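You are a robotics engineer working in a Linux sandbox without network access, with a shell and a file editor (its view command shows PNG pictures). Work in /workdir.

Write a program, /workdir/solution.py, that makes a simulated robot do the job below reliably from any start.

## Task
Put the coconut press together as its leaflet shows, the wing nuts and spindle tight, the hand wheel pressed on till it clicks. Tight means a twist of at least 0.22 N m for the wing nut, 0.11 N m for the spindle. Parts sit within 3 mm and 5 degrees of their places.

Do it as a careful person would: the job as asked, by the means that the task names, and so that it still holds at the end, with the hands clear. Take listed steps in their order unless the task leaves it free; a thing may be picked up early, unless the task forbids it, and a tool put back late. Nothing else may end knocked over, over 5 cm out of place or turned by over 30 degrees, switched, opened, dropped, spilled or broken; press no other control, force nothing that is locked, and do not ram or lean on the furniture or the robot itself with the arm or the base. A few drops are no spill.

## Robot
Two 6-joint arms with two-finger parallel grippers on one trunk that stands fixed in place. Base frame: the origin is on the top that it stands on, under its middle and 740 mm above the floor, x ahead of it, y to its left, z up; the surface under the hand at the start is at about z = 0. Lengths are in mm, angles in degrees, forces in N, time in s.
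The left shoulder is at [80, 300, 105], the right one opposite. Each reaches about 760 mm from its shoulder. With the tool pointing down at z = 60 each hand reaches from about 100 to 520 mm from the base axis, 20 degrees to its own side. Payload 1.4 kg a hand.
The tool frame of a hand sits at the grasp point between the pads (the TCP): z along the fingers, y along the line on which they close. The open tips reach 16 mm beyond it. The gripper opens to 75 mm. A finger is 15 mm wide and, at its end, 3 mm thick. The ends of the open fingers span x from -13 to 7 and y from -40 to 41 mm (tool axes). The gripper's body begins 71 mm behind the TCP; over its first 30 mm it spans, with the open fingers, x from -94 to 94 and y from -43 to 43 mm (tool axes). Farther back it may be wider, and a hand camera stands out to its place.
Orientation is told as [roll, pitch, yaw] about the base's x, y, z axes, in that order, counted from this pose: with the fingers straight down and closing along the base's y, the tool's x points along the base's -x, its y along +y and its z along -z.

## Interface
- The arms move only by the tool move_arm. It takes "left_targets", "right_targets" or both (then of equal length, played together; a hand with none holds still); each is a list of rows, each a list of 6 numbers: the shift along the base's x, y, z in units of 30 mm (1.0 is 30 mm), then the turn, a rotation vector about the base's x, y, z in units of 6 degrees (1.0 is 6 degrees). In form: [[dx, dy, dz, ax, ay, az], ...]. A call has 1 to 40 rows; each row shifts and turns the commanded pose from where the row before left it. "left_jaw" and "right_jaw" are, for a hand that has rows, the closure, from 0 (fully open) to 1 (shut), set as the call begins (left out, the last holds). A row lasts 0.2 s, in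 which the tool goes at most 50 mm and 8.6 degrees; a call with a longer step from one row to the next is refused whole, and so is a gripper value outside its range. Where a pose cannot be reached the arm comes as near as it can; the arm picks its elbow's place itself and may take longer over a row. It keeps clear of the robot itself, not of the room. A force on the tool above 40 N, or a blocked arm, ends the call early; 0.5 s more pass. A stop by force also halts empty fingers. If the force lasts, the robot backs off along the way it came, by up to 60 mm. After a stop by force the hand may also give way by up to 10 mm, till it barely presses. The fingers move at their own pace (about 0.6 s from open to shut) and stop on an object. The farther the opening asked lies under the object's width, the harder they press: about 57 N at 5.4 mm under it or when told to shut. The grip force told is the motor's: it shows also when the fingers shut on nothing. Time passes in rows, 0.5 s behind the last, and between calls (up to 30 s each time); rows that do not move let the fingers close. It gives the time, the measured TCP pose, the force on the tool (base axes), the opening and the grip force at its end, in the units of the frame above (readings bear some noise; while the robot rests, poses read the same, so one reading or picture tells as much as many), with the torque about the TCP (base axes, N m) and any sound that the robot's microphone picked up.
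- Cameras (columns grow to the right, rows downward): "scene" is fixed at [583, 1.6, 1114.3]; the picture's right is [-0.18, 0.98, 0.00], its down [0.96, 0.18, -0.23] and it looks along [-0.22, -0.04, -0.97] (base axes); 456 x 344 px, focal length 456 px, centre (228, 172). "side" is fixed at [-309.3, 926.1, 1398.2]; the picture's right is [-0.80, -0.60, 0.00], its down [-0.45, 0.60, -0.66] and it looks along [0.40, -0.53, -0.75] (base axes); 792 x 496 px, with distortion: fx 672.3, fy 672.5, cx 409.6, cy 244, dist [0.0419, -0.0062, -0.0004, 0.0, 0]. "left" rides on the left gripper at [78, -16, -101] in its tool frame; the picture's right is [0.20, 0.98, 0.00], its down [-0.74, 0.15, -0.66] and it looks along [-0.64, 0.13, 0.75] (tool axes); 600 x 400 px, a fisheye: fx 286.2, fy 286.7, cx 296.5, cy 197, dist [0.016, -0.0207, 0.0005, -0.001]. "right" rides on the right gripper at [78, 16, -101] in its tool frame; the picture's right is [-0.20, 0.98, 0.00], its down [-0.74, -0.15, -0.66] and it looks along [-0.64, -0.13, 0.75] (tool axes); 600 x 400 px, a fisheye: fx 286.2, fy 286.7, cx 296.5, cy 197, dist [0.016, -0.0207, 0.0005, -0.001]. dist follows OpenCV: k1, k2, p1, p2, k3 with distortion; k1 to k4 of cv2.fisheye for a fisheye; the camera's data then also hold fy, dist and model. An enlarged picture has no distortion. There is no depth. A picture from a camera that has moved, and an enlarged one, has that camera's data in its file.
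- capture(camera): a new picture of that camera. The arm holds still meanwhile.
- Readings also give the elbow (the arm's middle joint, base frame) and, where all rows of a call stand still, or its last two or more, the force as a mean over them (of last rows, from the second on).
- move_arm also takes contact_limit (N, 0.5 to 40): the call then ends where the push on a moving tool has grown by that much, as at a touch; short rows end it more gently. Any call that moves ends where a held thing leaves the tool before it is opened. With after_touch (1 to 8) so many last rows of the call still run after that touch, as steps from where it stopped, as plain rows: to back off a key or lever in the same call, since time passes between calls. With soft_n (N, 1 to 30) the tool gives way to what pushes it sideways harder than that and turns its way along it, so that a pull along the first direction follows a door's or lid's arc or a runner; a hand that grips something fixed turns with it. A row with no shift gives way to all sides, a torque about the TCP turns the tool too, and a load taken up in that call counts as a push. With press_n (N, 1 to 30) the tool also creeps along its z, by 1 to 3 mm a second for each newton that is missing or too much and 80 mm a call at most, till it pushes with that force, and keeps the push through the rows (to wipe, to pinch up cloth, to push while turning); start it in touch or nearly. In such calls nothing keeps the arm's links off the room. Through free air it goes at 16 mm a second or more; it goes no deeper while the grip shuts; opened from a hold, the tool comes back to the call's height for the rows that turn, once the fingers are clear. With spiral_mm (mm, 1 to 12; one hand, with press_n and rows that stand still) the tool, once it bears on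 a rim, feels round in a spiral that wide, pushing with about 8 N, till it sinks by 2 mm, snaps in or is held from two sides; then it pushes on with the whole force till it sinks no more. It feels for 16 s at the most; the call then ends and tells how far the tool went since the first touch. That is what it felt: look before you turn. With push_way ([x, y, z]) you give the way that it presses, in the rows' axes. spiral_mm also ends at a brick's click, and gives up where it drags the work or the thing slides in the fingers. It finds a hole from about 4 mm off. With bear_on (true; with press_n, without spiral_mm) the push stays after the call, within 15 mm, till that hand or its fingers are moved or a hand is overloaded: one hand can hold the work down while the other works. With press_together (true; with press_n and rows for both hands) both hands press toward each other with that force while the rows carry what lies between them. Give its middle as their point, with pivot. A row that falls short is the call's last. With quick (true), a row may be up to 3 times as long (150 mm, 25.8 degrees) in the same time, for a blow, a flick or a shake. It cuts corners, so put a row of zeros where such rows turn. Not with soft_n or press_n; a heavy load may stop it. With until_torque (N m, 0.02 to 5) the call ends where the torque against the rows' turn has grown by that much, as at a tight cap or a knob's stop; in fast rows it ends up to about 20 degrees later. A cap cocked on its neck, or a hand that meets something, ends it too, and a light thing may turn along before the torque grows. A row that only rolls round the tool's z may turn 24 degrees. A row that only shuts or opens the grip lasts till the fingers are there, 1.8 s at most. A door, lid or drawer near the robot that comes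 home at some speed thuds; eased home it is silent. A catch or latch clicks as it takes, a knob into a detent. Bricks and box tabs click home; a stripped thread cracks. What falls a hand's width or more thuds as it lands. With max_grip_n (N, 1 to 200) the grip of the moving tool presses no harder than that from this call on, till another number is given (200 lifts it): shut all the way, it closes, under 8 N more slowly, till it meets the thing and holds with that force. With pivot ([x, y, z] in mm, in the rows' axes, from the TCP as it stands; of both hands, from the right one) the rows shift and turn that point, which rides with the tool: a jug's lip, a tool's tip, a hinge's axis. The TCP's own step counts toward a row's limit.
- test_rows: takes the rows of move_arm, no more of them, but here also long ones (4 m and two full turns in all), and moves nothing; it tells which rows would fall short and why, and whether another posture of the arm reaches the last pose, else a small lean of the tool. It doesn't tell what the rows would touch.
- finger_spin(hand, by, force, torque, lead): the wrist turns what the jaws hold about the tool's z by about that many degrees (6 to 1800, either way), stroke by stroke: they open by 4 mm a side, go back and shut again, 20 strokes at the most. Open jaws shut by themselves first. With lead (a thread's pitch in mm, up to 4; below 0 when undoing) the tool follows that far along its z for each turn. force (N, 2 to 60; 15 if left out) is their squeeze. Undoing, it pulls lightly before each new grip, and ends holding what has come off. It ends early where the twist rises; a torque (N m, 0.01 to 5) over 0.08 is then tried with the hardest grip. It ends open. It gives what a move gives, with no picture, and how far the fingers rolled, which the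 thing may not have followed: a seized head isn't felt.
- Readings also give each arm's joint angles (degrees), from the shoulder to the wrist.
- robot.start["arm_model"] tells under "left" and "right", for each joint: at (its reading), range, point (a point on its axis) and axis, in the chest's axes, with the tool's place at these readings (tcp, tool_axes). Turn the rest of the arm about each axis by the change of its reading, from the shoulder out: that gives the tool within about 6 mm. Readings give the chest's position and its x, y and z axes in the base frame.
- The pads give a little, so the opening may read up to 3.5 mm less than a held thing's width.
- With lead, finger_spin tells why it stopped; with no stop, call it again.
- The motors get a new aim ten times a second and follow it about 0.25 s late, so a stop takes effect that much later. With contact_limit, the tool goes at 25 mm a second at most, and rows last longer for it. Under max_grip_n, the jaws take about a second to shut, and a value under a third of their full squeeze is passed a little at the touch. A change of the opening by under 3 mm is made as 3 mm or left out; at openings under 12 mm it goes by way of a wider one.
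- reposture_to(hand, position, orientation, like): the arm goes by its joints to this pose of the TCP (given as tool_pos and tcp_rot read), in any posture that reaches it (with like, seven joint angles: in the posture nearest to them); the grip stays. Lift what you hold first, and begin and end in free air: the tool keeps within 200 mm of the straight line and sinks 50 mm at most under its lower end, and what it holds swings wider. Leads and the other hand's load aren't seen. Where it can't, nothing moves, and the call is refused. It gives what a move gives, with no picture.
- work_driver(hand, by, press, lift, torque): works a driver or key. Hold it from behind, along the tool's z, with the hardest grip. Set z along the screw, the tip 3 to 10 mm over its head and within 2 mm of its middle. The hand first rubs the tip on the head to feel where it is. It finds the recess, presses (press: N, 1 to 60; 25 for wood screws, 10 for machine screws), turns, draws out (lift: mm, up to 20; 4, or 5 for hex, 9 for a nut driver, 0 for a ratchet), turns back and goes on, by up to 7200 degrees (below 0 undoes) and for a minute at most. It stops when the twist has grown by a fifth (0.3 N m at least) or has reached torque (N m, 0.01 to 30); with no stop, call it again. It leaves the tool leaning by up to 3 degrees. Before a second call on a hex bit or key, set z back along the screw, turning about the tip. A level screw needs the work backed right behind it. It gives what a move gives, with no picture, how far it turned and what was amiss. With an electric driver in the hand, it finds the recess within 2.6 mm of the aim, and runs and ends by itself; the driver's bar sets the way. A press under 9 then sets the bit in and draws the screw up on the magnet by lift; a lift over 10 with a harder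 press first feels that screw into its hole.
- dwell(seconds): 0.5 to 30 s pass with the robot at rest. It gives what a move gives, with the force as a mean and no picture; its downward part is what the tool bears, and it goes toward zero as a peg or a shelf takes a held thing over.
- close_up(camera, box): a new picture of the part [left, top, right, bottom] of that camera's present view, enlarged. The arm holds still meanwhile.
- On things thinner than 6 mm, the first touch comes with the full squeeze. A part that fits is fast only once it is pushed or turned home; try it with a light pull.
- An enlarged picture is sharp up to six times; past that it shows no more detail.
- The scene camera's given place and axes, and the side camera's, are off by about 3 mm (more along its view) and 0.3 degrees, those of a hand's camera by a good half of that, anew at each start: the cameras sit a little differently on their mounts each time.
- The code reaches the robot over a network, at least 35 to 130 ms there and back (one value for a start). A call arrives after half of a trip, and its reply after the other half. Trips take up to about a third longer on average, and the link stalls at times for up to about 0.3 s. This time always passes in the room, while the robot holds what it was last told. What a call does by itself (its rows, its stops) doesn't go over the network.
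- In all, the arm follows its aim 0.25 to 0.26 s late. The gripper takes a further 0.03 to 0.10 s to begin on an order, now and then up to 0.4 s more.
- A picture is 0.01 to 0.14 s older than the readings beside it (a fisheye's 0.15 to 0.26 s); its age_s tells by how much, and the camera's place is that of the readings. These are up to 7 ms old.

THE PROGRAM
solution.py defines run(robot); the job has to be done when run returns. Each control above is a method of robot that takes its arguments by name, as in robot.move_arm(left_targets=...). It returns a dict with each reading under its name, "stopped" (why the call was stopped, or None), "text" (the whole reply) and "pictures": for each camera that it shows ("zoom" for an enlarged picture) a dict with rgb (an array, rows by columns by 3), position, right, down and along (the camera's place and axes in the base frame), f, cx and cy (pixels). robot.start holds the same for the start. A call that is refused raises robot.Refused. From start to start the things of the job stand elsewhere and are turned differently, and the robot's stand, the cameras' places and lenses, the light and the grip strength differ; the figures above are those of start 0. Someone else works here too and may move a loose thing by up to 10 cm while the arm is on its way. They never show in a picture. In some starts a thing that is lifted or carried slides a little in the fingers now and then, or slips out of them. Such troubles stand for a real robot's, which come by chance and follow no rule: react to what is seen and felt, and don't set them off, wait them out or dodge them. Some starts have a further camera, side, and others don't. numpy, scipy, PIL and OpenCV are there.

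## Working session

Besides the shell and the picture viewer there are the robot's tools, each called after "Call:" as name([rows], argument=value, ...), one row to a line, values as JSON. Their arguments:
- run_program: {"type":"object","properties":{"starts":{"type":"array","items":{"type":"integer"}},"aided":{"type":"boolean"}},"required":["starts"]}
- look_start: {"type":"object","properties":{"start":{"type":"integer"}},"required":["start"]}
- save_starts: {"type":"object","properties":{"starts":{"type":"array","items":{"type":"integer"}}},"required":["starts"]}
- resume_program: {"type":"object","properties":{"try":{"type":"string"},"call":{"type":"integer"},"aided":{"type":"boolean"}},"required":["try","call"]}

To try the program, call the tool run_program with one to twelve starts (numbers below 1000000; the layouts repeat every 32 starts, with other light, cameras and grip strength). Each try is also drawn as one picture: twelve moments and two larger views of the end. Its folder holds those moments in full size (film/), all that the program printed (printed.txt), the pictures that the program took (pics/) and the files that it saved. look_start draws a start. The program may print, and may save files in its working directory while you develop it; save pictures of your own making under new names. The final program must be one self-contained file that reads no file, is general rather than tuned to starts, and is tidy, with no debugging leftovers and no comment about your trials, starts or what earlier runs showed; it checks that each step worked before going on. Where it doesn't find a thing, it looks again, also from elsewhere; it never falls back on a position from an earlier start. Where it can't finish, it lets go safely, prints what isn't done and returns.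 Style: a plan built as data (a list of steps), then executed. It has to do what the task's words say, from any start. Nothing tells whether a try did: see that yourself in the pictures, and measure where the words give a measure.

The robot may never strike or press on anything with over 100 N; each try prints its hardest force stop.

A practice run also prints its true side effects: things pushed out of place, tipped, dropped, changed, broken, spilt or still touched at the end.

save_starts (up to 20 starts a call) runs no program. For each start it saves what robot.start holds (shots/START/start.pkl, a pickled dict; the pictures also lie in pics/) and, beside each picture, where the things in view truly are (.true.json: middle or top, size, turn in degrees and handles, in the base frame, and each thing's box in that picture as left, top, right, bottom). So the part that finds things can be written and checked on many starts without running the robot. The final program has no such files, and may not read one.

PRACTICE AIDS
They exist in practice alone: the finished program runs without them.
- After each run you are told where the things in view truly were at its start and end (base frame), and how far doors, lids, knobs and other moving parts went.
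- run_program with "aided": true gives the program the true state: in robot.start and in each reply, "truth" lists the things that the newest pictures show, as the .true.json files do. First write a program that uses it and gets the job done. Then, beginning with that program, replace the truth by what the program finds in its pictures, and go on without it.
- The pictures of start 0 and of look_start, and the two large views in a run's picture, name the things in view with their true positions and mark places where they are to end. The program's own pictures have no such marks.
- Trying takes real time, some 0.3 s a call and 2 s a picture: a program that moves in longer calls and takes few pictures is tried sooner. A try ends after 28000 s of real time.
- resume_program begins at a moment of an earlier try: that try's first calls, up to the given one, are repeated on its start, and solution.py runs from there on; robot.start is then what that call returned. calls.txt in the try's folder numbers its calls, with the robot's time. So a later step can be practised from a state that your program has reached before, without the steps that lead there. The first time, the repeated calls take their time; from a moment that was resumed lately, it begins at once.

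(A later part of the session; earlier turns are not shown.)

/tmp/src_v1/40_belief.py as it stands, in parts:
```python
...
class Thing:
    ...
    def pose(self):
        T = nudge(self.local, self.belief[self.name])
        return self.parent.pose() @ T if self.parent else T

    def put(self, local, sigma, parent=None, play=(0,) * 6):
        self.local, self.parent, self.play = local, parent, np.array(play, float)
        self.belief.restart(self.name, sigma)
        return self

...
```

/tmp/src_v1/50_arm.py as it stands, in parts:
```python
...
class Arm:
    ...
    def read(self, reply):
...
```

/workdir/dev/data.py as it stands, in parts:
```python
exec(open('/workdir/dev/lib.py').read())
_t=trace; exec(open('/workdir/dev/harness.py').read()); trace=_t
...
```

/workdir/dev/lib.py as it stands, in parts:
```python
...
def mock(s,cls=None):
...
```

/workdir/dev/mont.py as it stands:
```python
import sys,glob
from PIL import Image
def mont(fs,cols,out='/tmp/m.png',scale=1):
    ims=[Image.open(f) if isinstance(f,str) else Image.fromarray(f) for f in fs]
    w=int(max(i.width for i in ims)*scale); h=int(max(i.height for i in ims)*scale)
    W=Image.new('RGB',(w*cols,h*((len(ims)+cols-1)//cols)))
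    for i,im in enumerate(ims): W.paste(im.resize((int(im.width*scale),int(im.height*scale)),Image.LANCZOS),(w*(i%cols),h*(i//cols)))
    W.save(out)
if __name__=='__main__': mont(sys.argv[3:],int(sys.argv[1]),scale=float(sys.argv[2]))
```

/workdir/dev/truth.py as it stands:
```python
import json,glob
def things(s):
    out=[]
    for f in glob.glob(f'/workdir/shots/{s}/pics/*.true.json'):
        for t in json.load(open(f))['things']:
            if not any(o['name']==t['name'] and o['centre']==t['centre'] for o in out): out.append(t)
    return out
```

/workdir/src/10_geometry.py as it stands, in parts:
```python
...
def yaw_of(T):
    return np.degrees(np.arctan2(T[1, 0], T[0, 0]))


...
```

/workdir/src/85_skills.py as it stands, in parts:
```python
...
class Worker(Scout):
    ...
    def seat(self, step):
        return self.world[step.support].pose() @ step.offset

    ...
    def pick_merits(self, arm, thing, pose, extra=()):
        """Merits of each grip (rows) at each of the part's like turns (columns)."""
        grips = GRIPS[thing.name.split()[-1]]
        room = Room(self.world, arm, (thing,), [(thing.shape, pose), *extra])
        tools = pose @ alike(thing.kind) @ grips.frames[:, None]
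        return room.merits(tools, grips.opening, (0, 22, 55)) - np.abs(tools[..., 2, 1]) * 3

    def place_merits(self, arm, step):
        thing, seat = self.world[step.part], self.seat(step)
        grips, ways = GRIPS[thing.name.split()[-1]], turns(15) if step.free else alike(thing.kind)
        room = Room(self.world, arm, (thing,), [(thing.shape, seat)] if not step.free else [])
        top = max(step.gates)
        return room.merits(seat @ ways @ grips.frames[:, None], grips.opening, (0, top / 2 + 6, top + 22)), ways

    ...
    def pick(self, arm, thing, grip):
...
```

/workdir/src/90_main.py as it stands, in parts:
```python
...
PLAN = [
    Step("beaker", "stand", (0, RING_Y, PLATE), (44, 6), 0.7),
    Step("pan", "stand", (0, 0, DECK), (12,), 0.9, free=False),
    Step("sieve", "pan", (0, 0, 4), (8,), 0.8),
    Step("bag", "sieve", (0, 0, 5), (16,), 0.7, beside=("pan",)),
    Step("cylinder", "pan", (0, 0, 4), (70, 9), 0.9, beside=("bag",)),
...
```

```bash
cd /workdir && grep -v -e ' look ' -e ' around ' -e examine -e ' hold ' runs/019_start12/trace.txt | cut -c1-170 | sed -n '1,140p'
```

```text
1 0 mount left 0.98 164 [-1.34 1.10 -0.80 -0.18 0.06 0.50] ov0001
2 0 mount right 0.99 167 [0.01 1.57 -3.99 -0.31 -0.04 -0.41] ov0002
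52 46 orient left 0.81 966 [-0.93 2.95 2.17 -1.26 0.80 -0.48] ov0042
52 46 calibrated left [0.21 -0.66 0.39 -0.12 1.25 0.98]
54 50 calibrated left [0.27 -0.15 0.47 -0.19 1.60 0.97]
57 63 orient right 0.88 928 [-3.53 3.78 -1.75 2.41 -0.61 2.25] ov0052
57 63 calibrated right [0.66 0.86 0.03 0.61 1.87 -1.91]
59 66 calibrated right [-0.03 0.23 0.85 1.27 1.63 -2.52]
60 72 CHECKPOINT beaker 60
60 72 choose left -1.00 0.74 -1.00 tilt 40 0.78 1.30
60 72 choose right 2.77 1.30 1.30 tilt 10 1.30 1.30
65 81 settle 0 [0.85 -0.58 1.14 0.52 -0.00 -0.24]
67 82 settle 0 [-0.76 -1.09 -0.34 -0.04 0.15 -0.21]
68 85 gripped beaker 51.20 11.60
76 90 relative beaker [-0.31 -0.89 65.25] 0.33 59.74 sd [0.15 0.16 0.23 0.13 0.11 1.52]
81 93 relative beaker [-0.89 -0.82 47.22] 0.31 59.79 sd [0.14 0.15 0.21 0.14 0.11 1.53]
84 97 settle 3 [0.23 -0.68 1.61 0.03 -0.04 0.35]
88 97 relative beaker [-0.44 0.50 46.47] 0.08 59.61 sd [0.13 0.14 0.19 0.14 0.10 1.53]
88 97 settle 0 [0.41 -0.53 1.53 0.07 -0.03 0.39]
90 100 gate 44 37.43 [-0.30 0.30 2.80] [-0.82 0.22]
95 102 relative beaker [-0.17 -0.08 9.51] 0.24 60.16 sd [0.18 0.23 0.25 0.15 0.11 1.53]
95 102 settle 0 [0.17 0.07 0.49 0.21 -0.13 -0.16]
97 105 gate 6 0.02 [-0.10 0.00 6.00] [-0.72 -0.98]
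98 106 down -3 -0.18 [-0.02 0.36 6.93] [-0.72 -0.98]
102 106 relative beaker [-0.67 -1.08 0.14] 0.44 60.07 sd [0.18 0.23 0.25 0.15 0.11 1.54]
107 110 placed beaker [-0.72 -0.90 0.12] 0.46 60.08 in stand [-0.72 -103.70 8.12]
107 110 cmp stand [234.86 3.87 91.08] err [-3.14 -1.13 0.08] yaw -3.18 -3.00 lean 0.01 0 at 107
107 110 cmp beaker [229.98 -73.27 27.69] err [-3.02 -1.27 0.69] yaw 56.90 94.00 lean 0.45 0 at 107
107 110 CHECKPOINT pan 107
107 110 choose left 1.04 0.67 0.01 tilt -20 0.67 0.44
107 110 choose right -1.00 0.34 -1.00 tilt -20 0.67 0.68
113 126 settle 0 [-0.05 -0.34 0.15 0.01 -0.39 -0.14]
117 130 settle 2 [-0.00 0.94 0.34 1.28 -0.03 0.08]
118 132 gripped pan 4.60 54.60
127 147 relative pan [-7.82 8.05 20.49] 3.65 -0.06 sd [0.10 0.13 0.24 0.08 0.10 0.07]
132 151 relative pan [-4.25 4.31 11.14] 1.70 -0.04 sd [0.12 0.16 0.24 0.09 0.09 0.08]
136 157 settle 4 [0.72 -0.41 1.47 0.09 0.05 0.17]
140 157 relative pan [-0.17 -0.30 15.29] 0.29 -0.13 sd [0.11 0.14 0.23 0.08 0.09 0.07]
140 157 settle 0 [0.19 0.29 0.71 0.22 0.20 0.13]
142 160 gate 12 2.01 [-1.70 -0.40 2.20] [-2.08 0.77]
143 162 down -2.99 -0.69 [-3.14 0.21 7.27] [-0.41 -0.56]
144 163 down -3 -0.52 [-3.21 -1.25 7.63] [0.41 -0.92]
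148 163 relative pan [0.59 -1.43 0.42] 0.29 -0.06 sd [0.10 0.14 0.25 0.09 0.09 0.07]
153 167 placed pan [0.54 -1.40 0.06] 0.07 -0.21 in stand [0.54 -1.40 52.06]
153 167 cmp stand [235.08 3.77 91.08] err [-2.92 -1.23 0.08] yaw -3.29 -3.00 lean 0.03 0 at 153
153 167 cmp pan [236.09 12.58 62.19] err [-2.91 -1.42 0.19] yaw -3.50 -3.00 lean 0.06 0 at 153
153 167 CHECKPOINT sieve 153
153 167 choose left 1.97 0.67 1.30 tilt 20 0.67 1.30
153 167 choose right -1.00 -1.00 -1.00 tilt -20 -1.00 1.30
160 183 settle 1 [0.47 -0.20 0.68 0.18 -0.11 -0.23]
167 192 settle 5 [-0.93 -0.27 -0.04 0.82 0.65 1.15]
168 194 gripped sieve 15.20 26.40
176 201 relative sieve [1.90 1.38 26.57] 0.14 -59.58 sd [0.65 0.90 1.64 0.35 0.38 1.54]
181 204 relative sieve [-0.36 0.71 12.87] 0.56 -59.76 sd [0.13 0.13 0.18 0.10 0.13 1.53]
181 204 settle 0 [0.33 -0.76 -0.87 -0.55 0.12 -0.24]
183 207 gate 8 0.76 [-0.50 0.10 2.00] [-0.75 -0.22]
184 208 down -3 0.06 [-2.19 -0.74 3.95] [-1.03 -0.89]
188 208 relative sieve [-0.42 -0.72 0.05] 0.04 -60.15 sd [0.13 0.12 0.17 0.09 0.13 1.53]
193 213 placed sieve [-0.37 -0.69 0.07] 0.05 -60.16 in stand [0.03 -2.01 56.38]
193 213 cmp stand [235.08 3.83 91.07] err [-2.92 -1.17 0.07] yaw -3.30 -3.00 lean 0.03 0 at 193
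193 213 cmp sieve [236.51 28.09 66.99] err [-2.49 -1.91 -0.01] yaw -63.46 -173.00 lean 0.12 0 at 193
193 213 CHECKPOINT bag 193
193 213 choose left 2.72 1.30 1.30 tilt 20 1.30 1.30
193 213 choose right -1.00 -1.00 -1.00 tilt -20 -1.00 -1.00
199 223 settle 1 [1.09 -0.89 -0.06 -0.04 0.39 0.00]
201 224 settle 0 [0.58 -0.34 -0.14 -0.12 0.23 -0.06]
202 226 gripped bag 21.80 15.20
210 234 relative bag [-3.15 -0.49 34.31] 1.52 29.26 sd [0.17 0.18 0.26 0.17 0.21 2.32]
215 238 relative bag [-1.14 -1.43 16.39] 1.36 28.32 sd [0.16 0.13 0.25 0.15 0.20 2.22]
218 242 settle 3 [0.31 -0.56 -0.26 -0.15 -0.63 0.41]
222 242 relative bag [-0.73 0.05 20.01] 0.73 29.00 sd [0.15 0.12 0.23 0.14 0.20 2.18]
223 244 settle 1 [-0.00 -0.25 -0.04 -0.00 -0.66 0.85]
227 244 relative bag [-0.18 0.19 19.97] 0.65 29.20 sd [0.14 0.11 0.21 0.13 0.19 2.17]
227 244 settle 0 [-0.05 -0.28 0.03 -0.03 -0.65 0.80]
229 247 gate 16 8.67 [5.10 -5.60 2.40] [-0.27 1.36]
230 249 down 3.67 3.07 [5.37 -5.31 2.34] [-0.54 0.10]
231 251 down -1.33 -0.85 [1.16 0.43 4.42] [-0.38 -0.20]
232 252 down -3 -0.30 [3.80 -4.89 3.90] [0.01 -0.21]
236 252 relative bag [-0.91 -0.27 -0.07] 0.42 27.63 sd [0.17 0.14 0.27 0.16 0.26 3.21]
241 256 placed bag [-0.99 -0.36 -0.58] 0.80 27.47 in stand [-0.76 -1.28 60.90]
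241 256 cmp stand [235.37 3.85 91.05] err [-2.63 -1.15 0.05] yaw -3.27 -3.00 lean 0.04 0 at 241
241 256 cmp bag [236.26 28.56 93.83] err [-2.74 -1.44 -0.17] yaw -36.05 -91.00 lean 0.63 0 at 241
241 256 CHECKPOINT cylinder 241
241 256 choose left 2.67 1.30 1.30 tilt 30 1.30 1.30
241 256 choose right -1.00 -1.00 -1.00 tilt -20 -1.00 -1.00
246 264 settle 0 [-0.90 -0.79 -0.71 -0.09 0.34 -0.23]
251 270 settle 3 [-0.66 -0.70 0.92 -1.95 0.49 0.04]
252 272 gripped cylinder 3.40 55.50
260 280 relative cylinder [-0.36 7.86 84.95] 2.33 -89.63 sd [0.20 0.27 0.31 0.13 0.13 1.43]
265 283 relative cylinder [-2.72 3.30 73.27] 0.94 -90.37 sd [0.31 0.39 0.48 0.15 0.13 1.39]
267 286 settle 2 [0.70 -0.06 0.94 -0.02 0.14 0.02]
271 286 relative cylinder [-0.57 -0.03 73.01] 0.19 -90.12 sd [0.31 0.39 0.49 0.15 0.13 1.35]
271 286 settle 0 [0.64 -0.11 0.99 -0.06 0.18 0.12]
273 289 gate 70 62.17 [4.80 -4.80 3.70] [-2.29 1.82]
278 292 relative cylinder [-2.55 0.79 11.94] 0.11 -90.19 sd [0.22 0.29 0.34 0.16 0.14 1.28]
281 296 settle 3 [0.24 -0.03 0.27 0.53 0.02 0.01]
285 296 relative cylinder [0.38 0.29 12.57] 0.53 -90.09 sd [0.20 0.26 0.28 0.15 0.13 1.25]
285 296 settle 0 [-0.39 -0.29 0.43 0.52 0.10 0.09]
287 298 gate 9 0.13 [0.30 0.30 4.70] [0.41 1.06]
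288 300 down -3 0.47 [5.55 -3.02 4.08] [1.25 0.85]
292 300 relative cylinder [1.50 0.58 0.57] 0.71 -89.61 sd [0.18 0.26 0.25 0.15 0.12 1.20]
297 304 placed cylinder [1.19 0.48 -0.08] 0.02 -89.13 in stand [1.57 -0.83 56.23]
297 304 cmp stand [235.46 3.90 91.04] err [-2.54 -1.10 0.04] yaw -3.25 -3.00 lean 0.04 0 at 297
297 304 cmp cylinder [238.45 29.28 100.23] err [-2.55 -1.72 0.23] yaw -92.40 -173.00 lean 0.09 0 at 297
297 304 CHECKPOINT piston 297
297 304 choose left 2.55 1.20 1.30 tilt 30 1.20 1.30
297 304 choose right -1.00 0.96 -1.00 tilt -20 1.09 -1.00
303 312 settle 1 [-0.24 0.73 -0.23 0.23 -0.12 0.12]
306 316 settle 1 [0.15 0.64 0.63 0.02 0.04 0.11]
307 318 gripped piston 23.20 32.90
315 324 relative piston [-1.91 -4.22 61.18] 0.31 105.09 sd [0.22 0.15 0.23 0.08 0.13 1.99]
320 327 relative piston [-1.80 -2.10 42.31] 0.34 104.18 sd [0.19 0.13 0.23 0.08 0.12 1.91]
325 334 settle 5 [0.17 0.61 -1.10 0.44 -0.02 -0.14]
329 334 relative piston [0.76 0.04 42.98] 0.38 104.98 sd [0.16 0.12 0.21 0.08 0.12 1.84]
329 334 settle 0 [-0.05 0.66 -0.98 0.38 -0.02 0.02]
331 337 gate 38 31.42 [5.40 -4.20 4.20] [0.66 0.19]
332 338 down 26.42 27.83 [5.38 -3.55 3.42] [-0.12 1.11]
333 340 down 21.42 21.61 [5.79 -3.97 3.58] [0.10 -0.02]
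334 341 down 16.42 17.11 [5.54 -4.47 3.45] [0.87 -0.26]
335 343 down 11.42 11.74 [4.36 -5.22 2.92] [0.38 -0.11]
336 344 down 6.42 1.54 [0.11 -0.21 2.53] [-0.02 0.27]
337 346 down 1.42 2.47 [4.67 -4.80 2.88] [0.13 -0.24]
338 347 down -3 0.10 [-0.69 1.22 6.89] [0.64 0.19]
342 347 relative piston [0.30 0.08 0.94] 0.12 105.26 sd [0.22 0.13 0.20 0.09 0.17 1.77]
347 352 placed piston [0.05 0.09 1.05] 0.03 104.98 in stand [1.79 -0.82 107.37]
347 352 cmp stand [235.53 3.92 91.04] err [-2.47 -1.08 0.04] yaw -3.24 -3.00 lean 0.05 0 at 347
347 352 cmp piston [238.77 29.32 130.45] err [-2.23 -0.68 0.45] yaw 12.55 -134.00 lean 0.14 0 at 347
347 352 CHECKPOINT crossbar 347
347 352 choose left -1.00 -1.00 -1.00 tilt -20 -1.00 1.30
347 352 choose right -1.00 0.21 -1.00 tilt 10 1.03 -1.00
```

View /workdir/runs/019_start12/film.png

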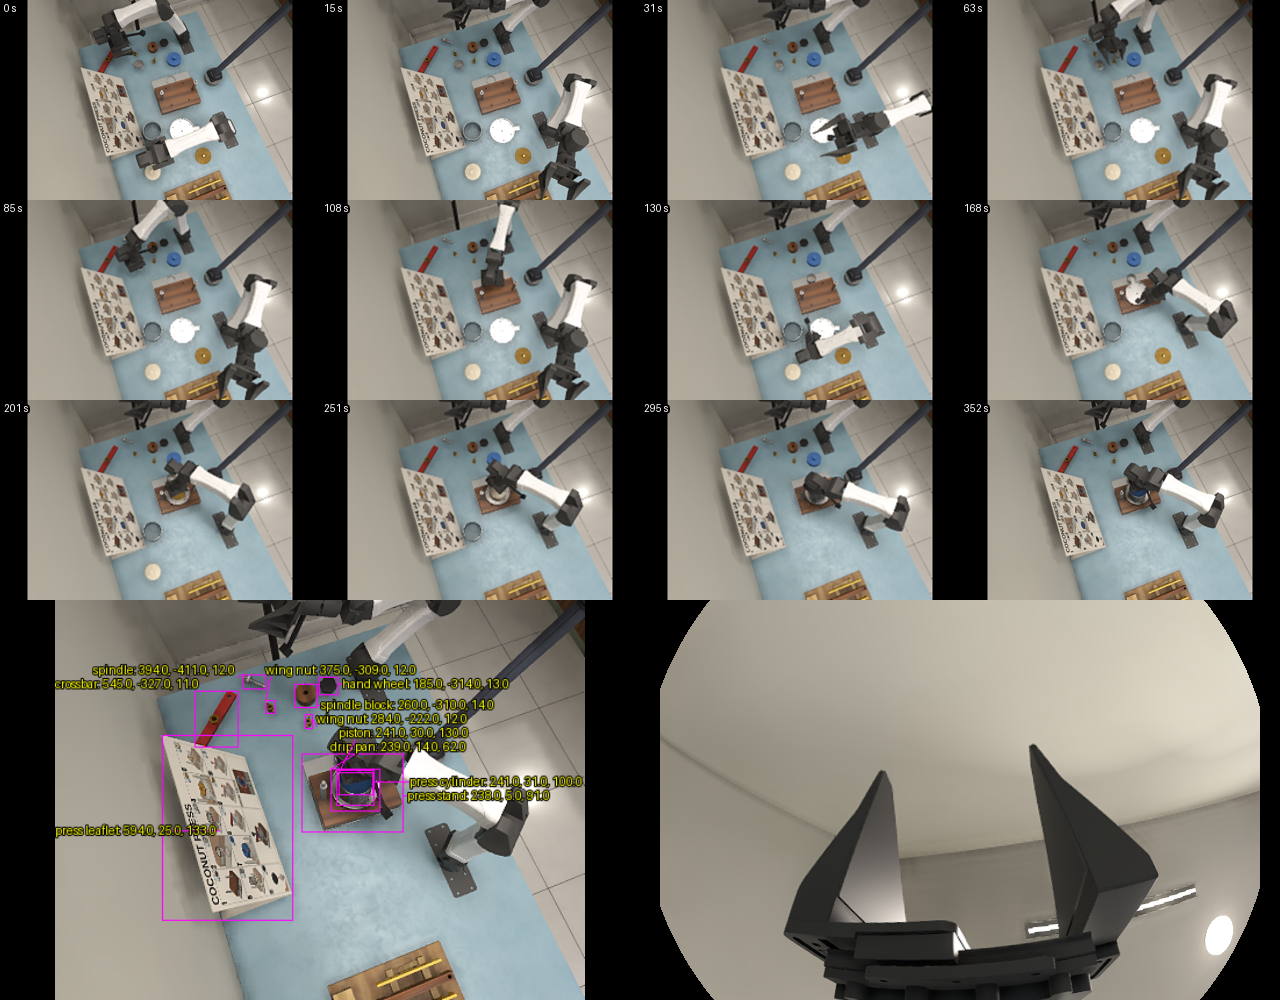

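```bash
cd /workdir && cat > /tmp/v.py <<'E'
exec(open('/workdir/dev/lib.py').read())
PLAN[5].offset[2,3]=51
for s in range(32):
    w=mock(s); W=w.world; T=W['stand'].pose(); out='%2d stand %4.0f %4.0f %4.0f '%(s,T[0,3],T[1,3],yaw_of(T))
    for st in PLAN:
        th=W[st.part]; r=[]
        for arm in w.arms:
            pick,(place,ways)=w.pick_merits(arm,th,th.pose()),w.place_merits(arm,st)
            both=np.minimum(pick.max(1),place.max(1)).max()
            f=lambda v:'-' if v<=0 else str(min(9,int(v*7.5)))
            r.append(f(pick.max())+f(place.max())+f(both))
        out+=' %s %s'%(st.part[:4],'/'.join(r))
        th.put(w.seat(st),[.1]*6)
    print(out,flush=True)
E
time python3 /tmp/v.py
```

```text
 0 stand  386  -45  -88  beak -9-/999 pan 552/55- siev 595/292 bag 999/-9- cyli 999/898 pist -9-/999 cros -9-/29-
 1 stand  359 -209    1  beak ---/998 pan 5--/554 siev 595/595 bag 999/999 cyli 991/999 pist -9-/999 cros ---/595
 2 stand  347   -5  -97  beak -9-/999 pan 553/551 siev 595/-9- bag 999/-9- cyli 999/292 pist 999/999 cros -9-/895
 3 stand  413  -64  -85  beak -9-/999 pan 55-/551 siev 595/090 bag 999/-9- cyli 999/999 pist 595/999 cros -9-/-9-
 4 stand  367 -134  -93  beak -9-/999 pan 533/555 siev 595/595 bag 999/-9- cyli 998/999 pist -9-/999 cros -9-/-9-
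 5 stand  306   35   96  beak 797/999 pan 555/-5- siev 595/-9- bag 999/-9- cyli 999/-9- pist 999/999 cros -9-/892
 6 stand  345   32 -100  beak 898/999 pan 55-/-5- siev 595/-9- bag 999/-9- cyli 999/-9- pist 999/999 cros -9-/898
 7 stand  330 -258  101  beak ---/999 pan 5--/550 siev 55-/595 bag 9--/999 cyli 9--/999 pist ---/999 cros ---/---
 8 stand  438  -45  -85  beak -9-/999 pan 511/552 siev 595/-9- bag 999/-9- cyli 999/898 pist 999/999 cros -9-/89-
 9 stand  364 -274  -93  beak ---/999 pan 5--/555 siev 5--/595 bag 9--/999 cyli 9--/999 pist ---/999 cros ---/7--
10 stand  338 -123  -11  beak ---/999 pan 55-/552 siev 494/595 bag 999/-9- cyli 999/898 pist -9-/999 cros -9-/898
11 stand  394 -256  -90  beak ---/999 pan 5--/555 siev 5--/595 bag 9--/999 cyli 9--/999 pist ---/999 cros ---/8--
12 stand  239   31   -3  beak 59-/999 pan 555/45- siev 595/-9- bag 999/-9- cyli 999/898 pist 999/896 cros -9-/84-
13 stand  213  -74  -14  beak -9-/999 pan 555/554 siev 595/292 bag 999/-9- cyli 999/999 pist -9-/795 cros -7-/8--
14 stand  364   51  -93  beak 999/999 pan 55-/-5- siev 595/-9- bag 999/-9- cyli 999/-9- pist 999/999 cros -9-/-9-
15 stand  340  -17  -92  beak -9-/999 pan 551/555 siev 595/-9- bag 999/-9- cyli 999/-9- pist -9-/999 cros -9-/794
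16 stand  329   54   97  beak 99-/999 pan 553/-5- siev 595/-9- bag 999/-9- cyli 999/-9- pist 999/999 cros -9-/898
17 stand  410   43  -84  beak 999/999 pan 550/-4- siev 595/-9- bag 999/-9- cyli 999/-9- pist 999/999 cros -9-/89-
18 stand  350   98  -91  beak 999/999 pan 555/-5- siev 595/-9- bag 999/-9- cyli 999/-9- pist 999/999 cros 393/894
19 stand  392   56  -92  beak -9-/494 pan 555/-5- siev 595/-9- bag 999/-9- cyli 999/-9- pist 999/999 cros -9-/592
20 stand  310  -72  171  beak -9-/999 pan 55-/55- siev 595/-9- bag 999/-9- cyli 999/898 pist 696/999 cros -9-/892
21 stand  388 -200 -178  beak -9-/999 pan 5--/555 siev 594/595 bag 999/999 cyli 99-/999 pist -9-/896 cros ---/-9-
22 stand  291 -125 -172  beak -9-/999 pan 5--/555 siev 594/292 bag 999/-9- cyli 999/999 pist -9-/999 cros ---/898
23 stand  304  -39    0  beak 995/898 pan 555/55- siev 595/090 bag 999/-9- cyli 999/898 pist 696/999 cros -9-/898
24 stand  423 -112 -103  beak -9-/999 pan 5--/55- siev 595/393 bag 999/-9- cyli 998/-9- pist 999/998 cros ---/898
25 stand  269   60 -178  beak 999/999 pan 555/-5- siev 595/-9- bag 999/-9- cyli 999/-9- pist 999/999 cros -9-/881
26 stand  303  -12  -89  beak -9-/999 pan 555/553 siev 494/-9- bag 999/-9- cyli 999/898 pist 999/896 cros -9-/-9-
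27 stand  439  -36  -90  beak 595/999 pan 5--/55- siev 595/292 bag 999/797 cyli 999/-9- pist 999/999 cros -9-/89-
28 stand  251 -136 -168  beak -9-/999 pan 5--/555 siev 595/393 bag 999/-9- cyli 999/999 pist -9-/997 cros ---/898
29 stand  373  -51  -89  beak -9-/999 pan 555/555 siev 595/292 bag 999/595 cyli 999/999 pist 797/999 cros -9-/896
30 stand  359   92   -1  beak 89-/999 pan 55-/-4- siev 595/-9- bag 999/-9- cyli 999/-9- pist 999/999 cros -9-/-9-
31 stand  353  103  -93  beak 999/999 pan 552/-5- siev 595/-9- bag 999/-9- cyli 999/-9- pist 999/999 cros -9-/898
real	0m15.871s
user	0m15.836s
sys	0m0.180s
```

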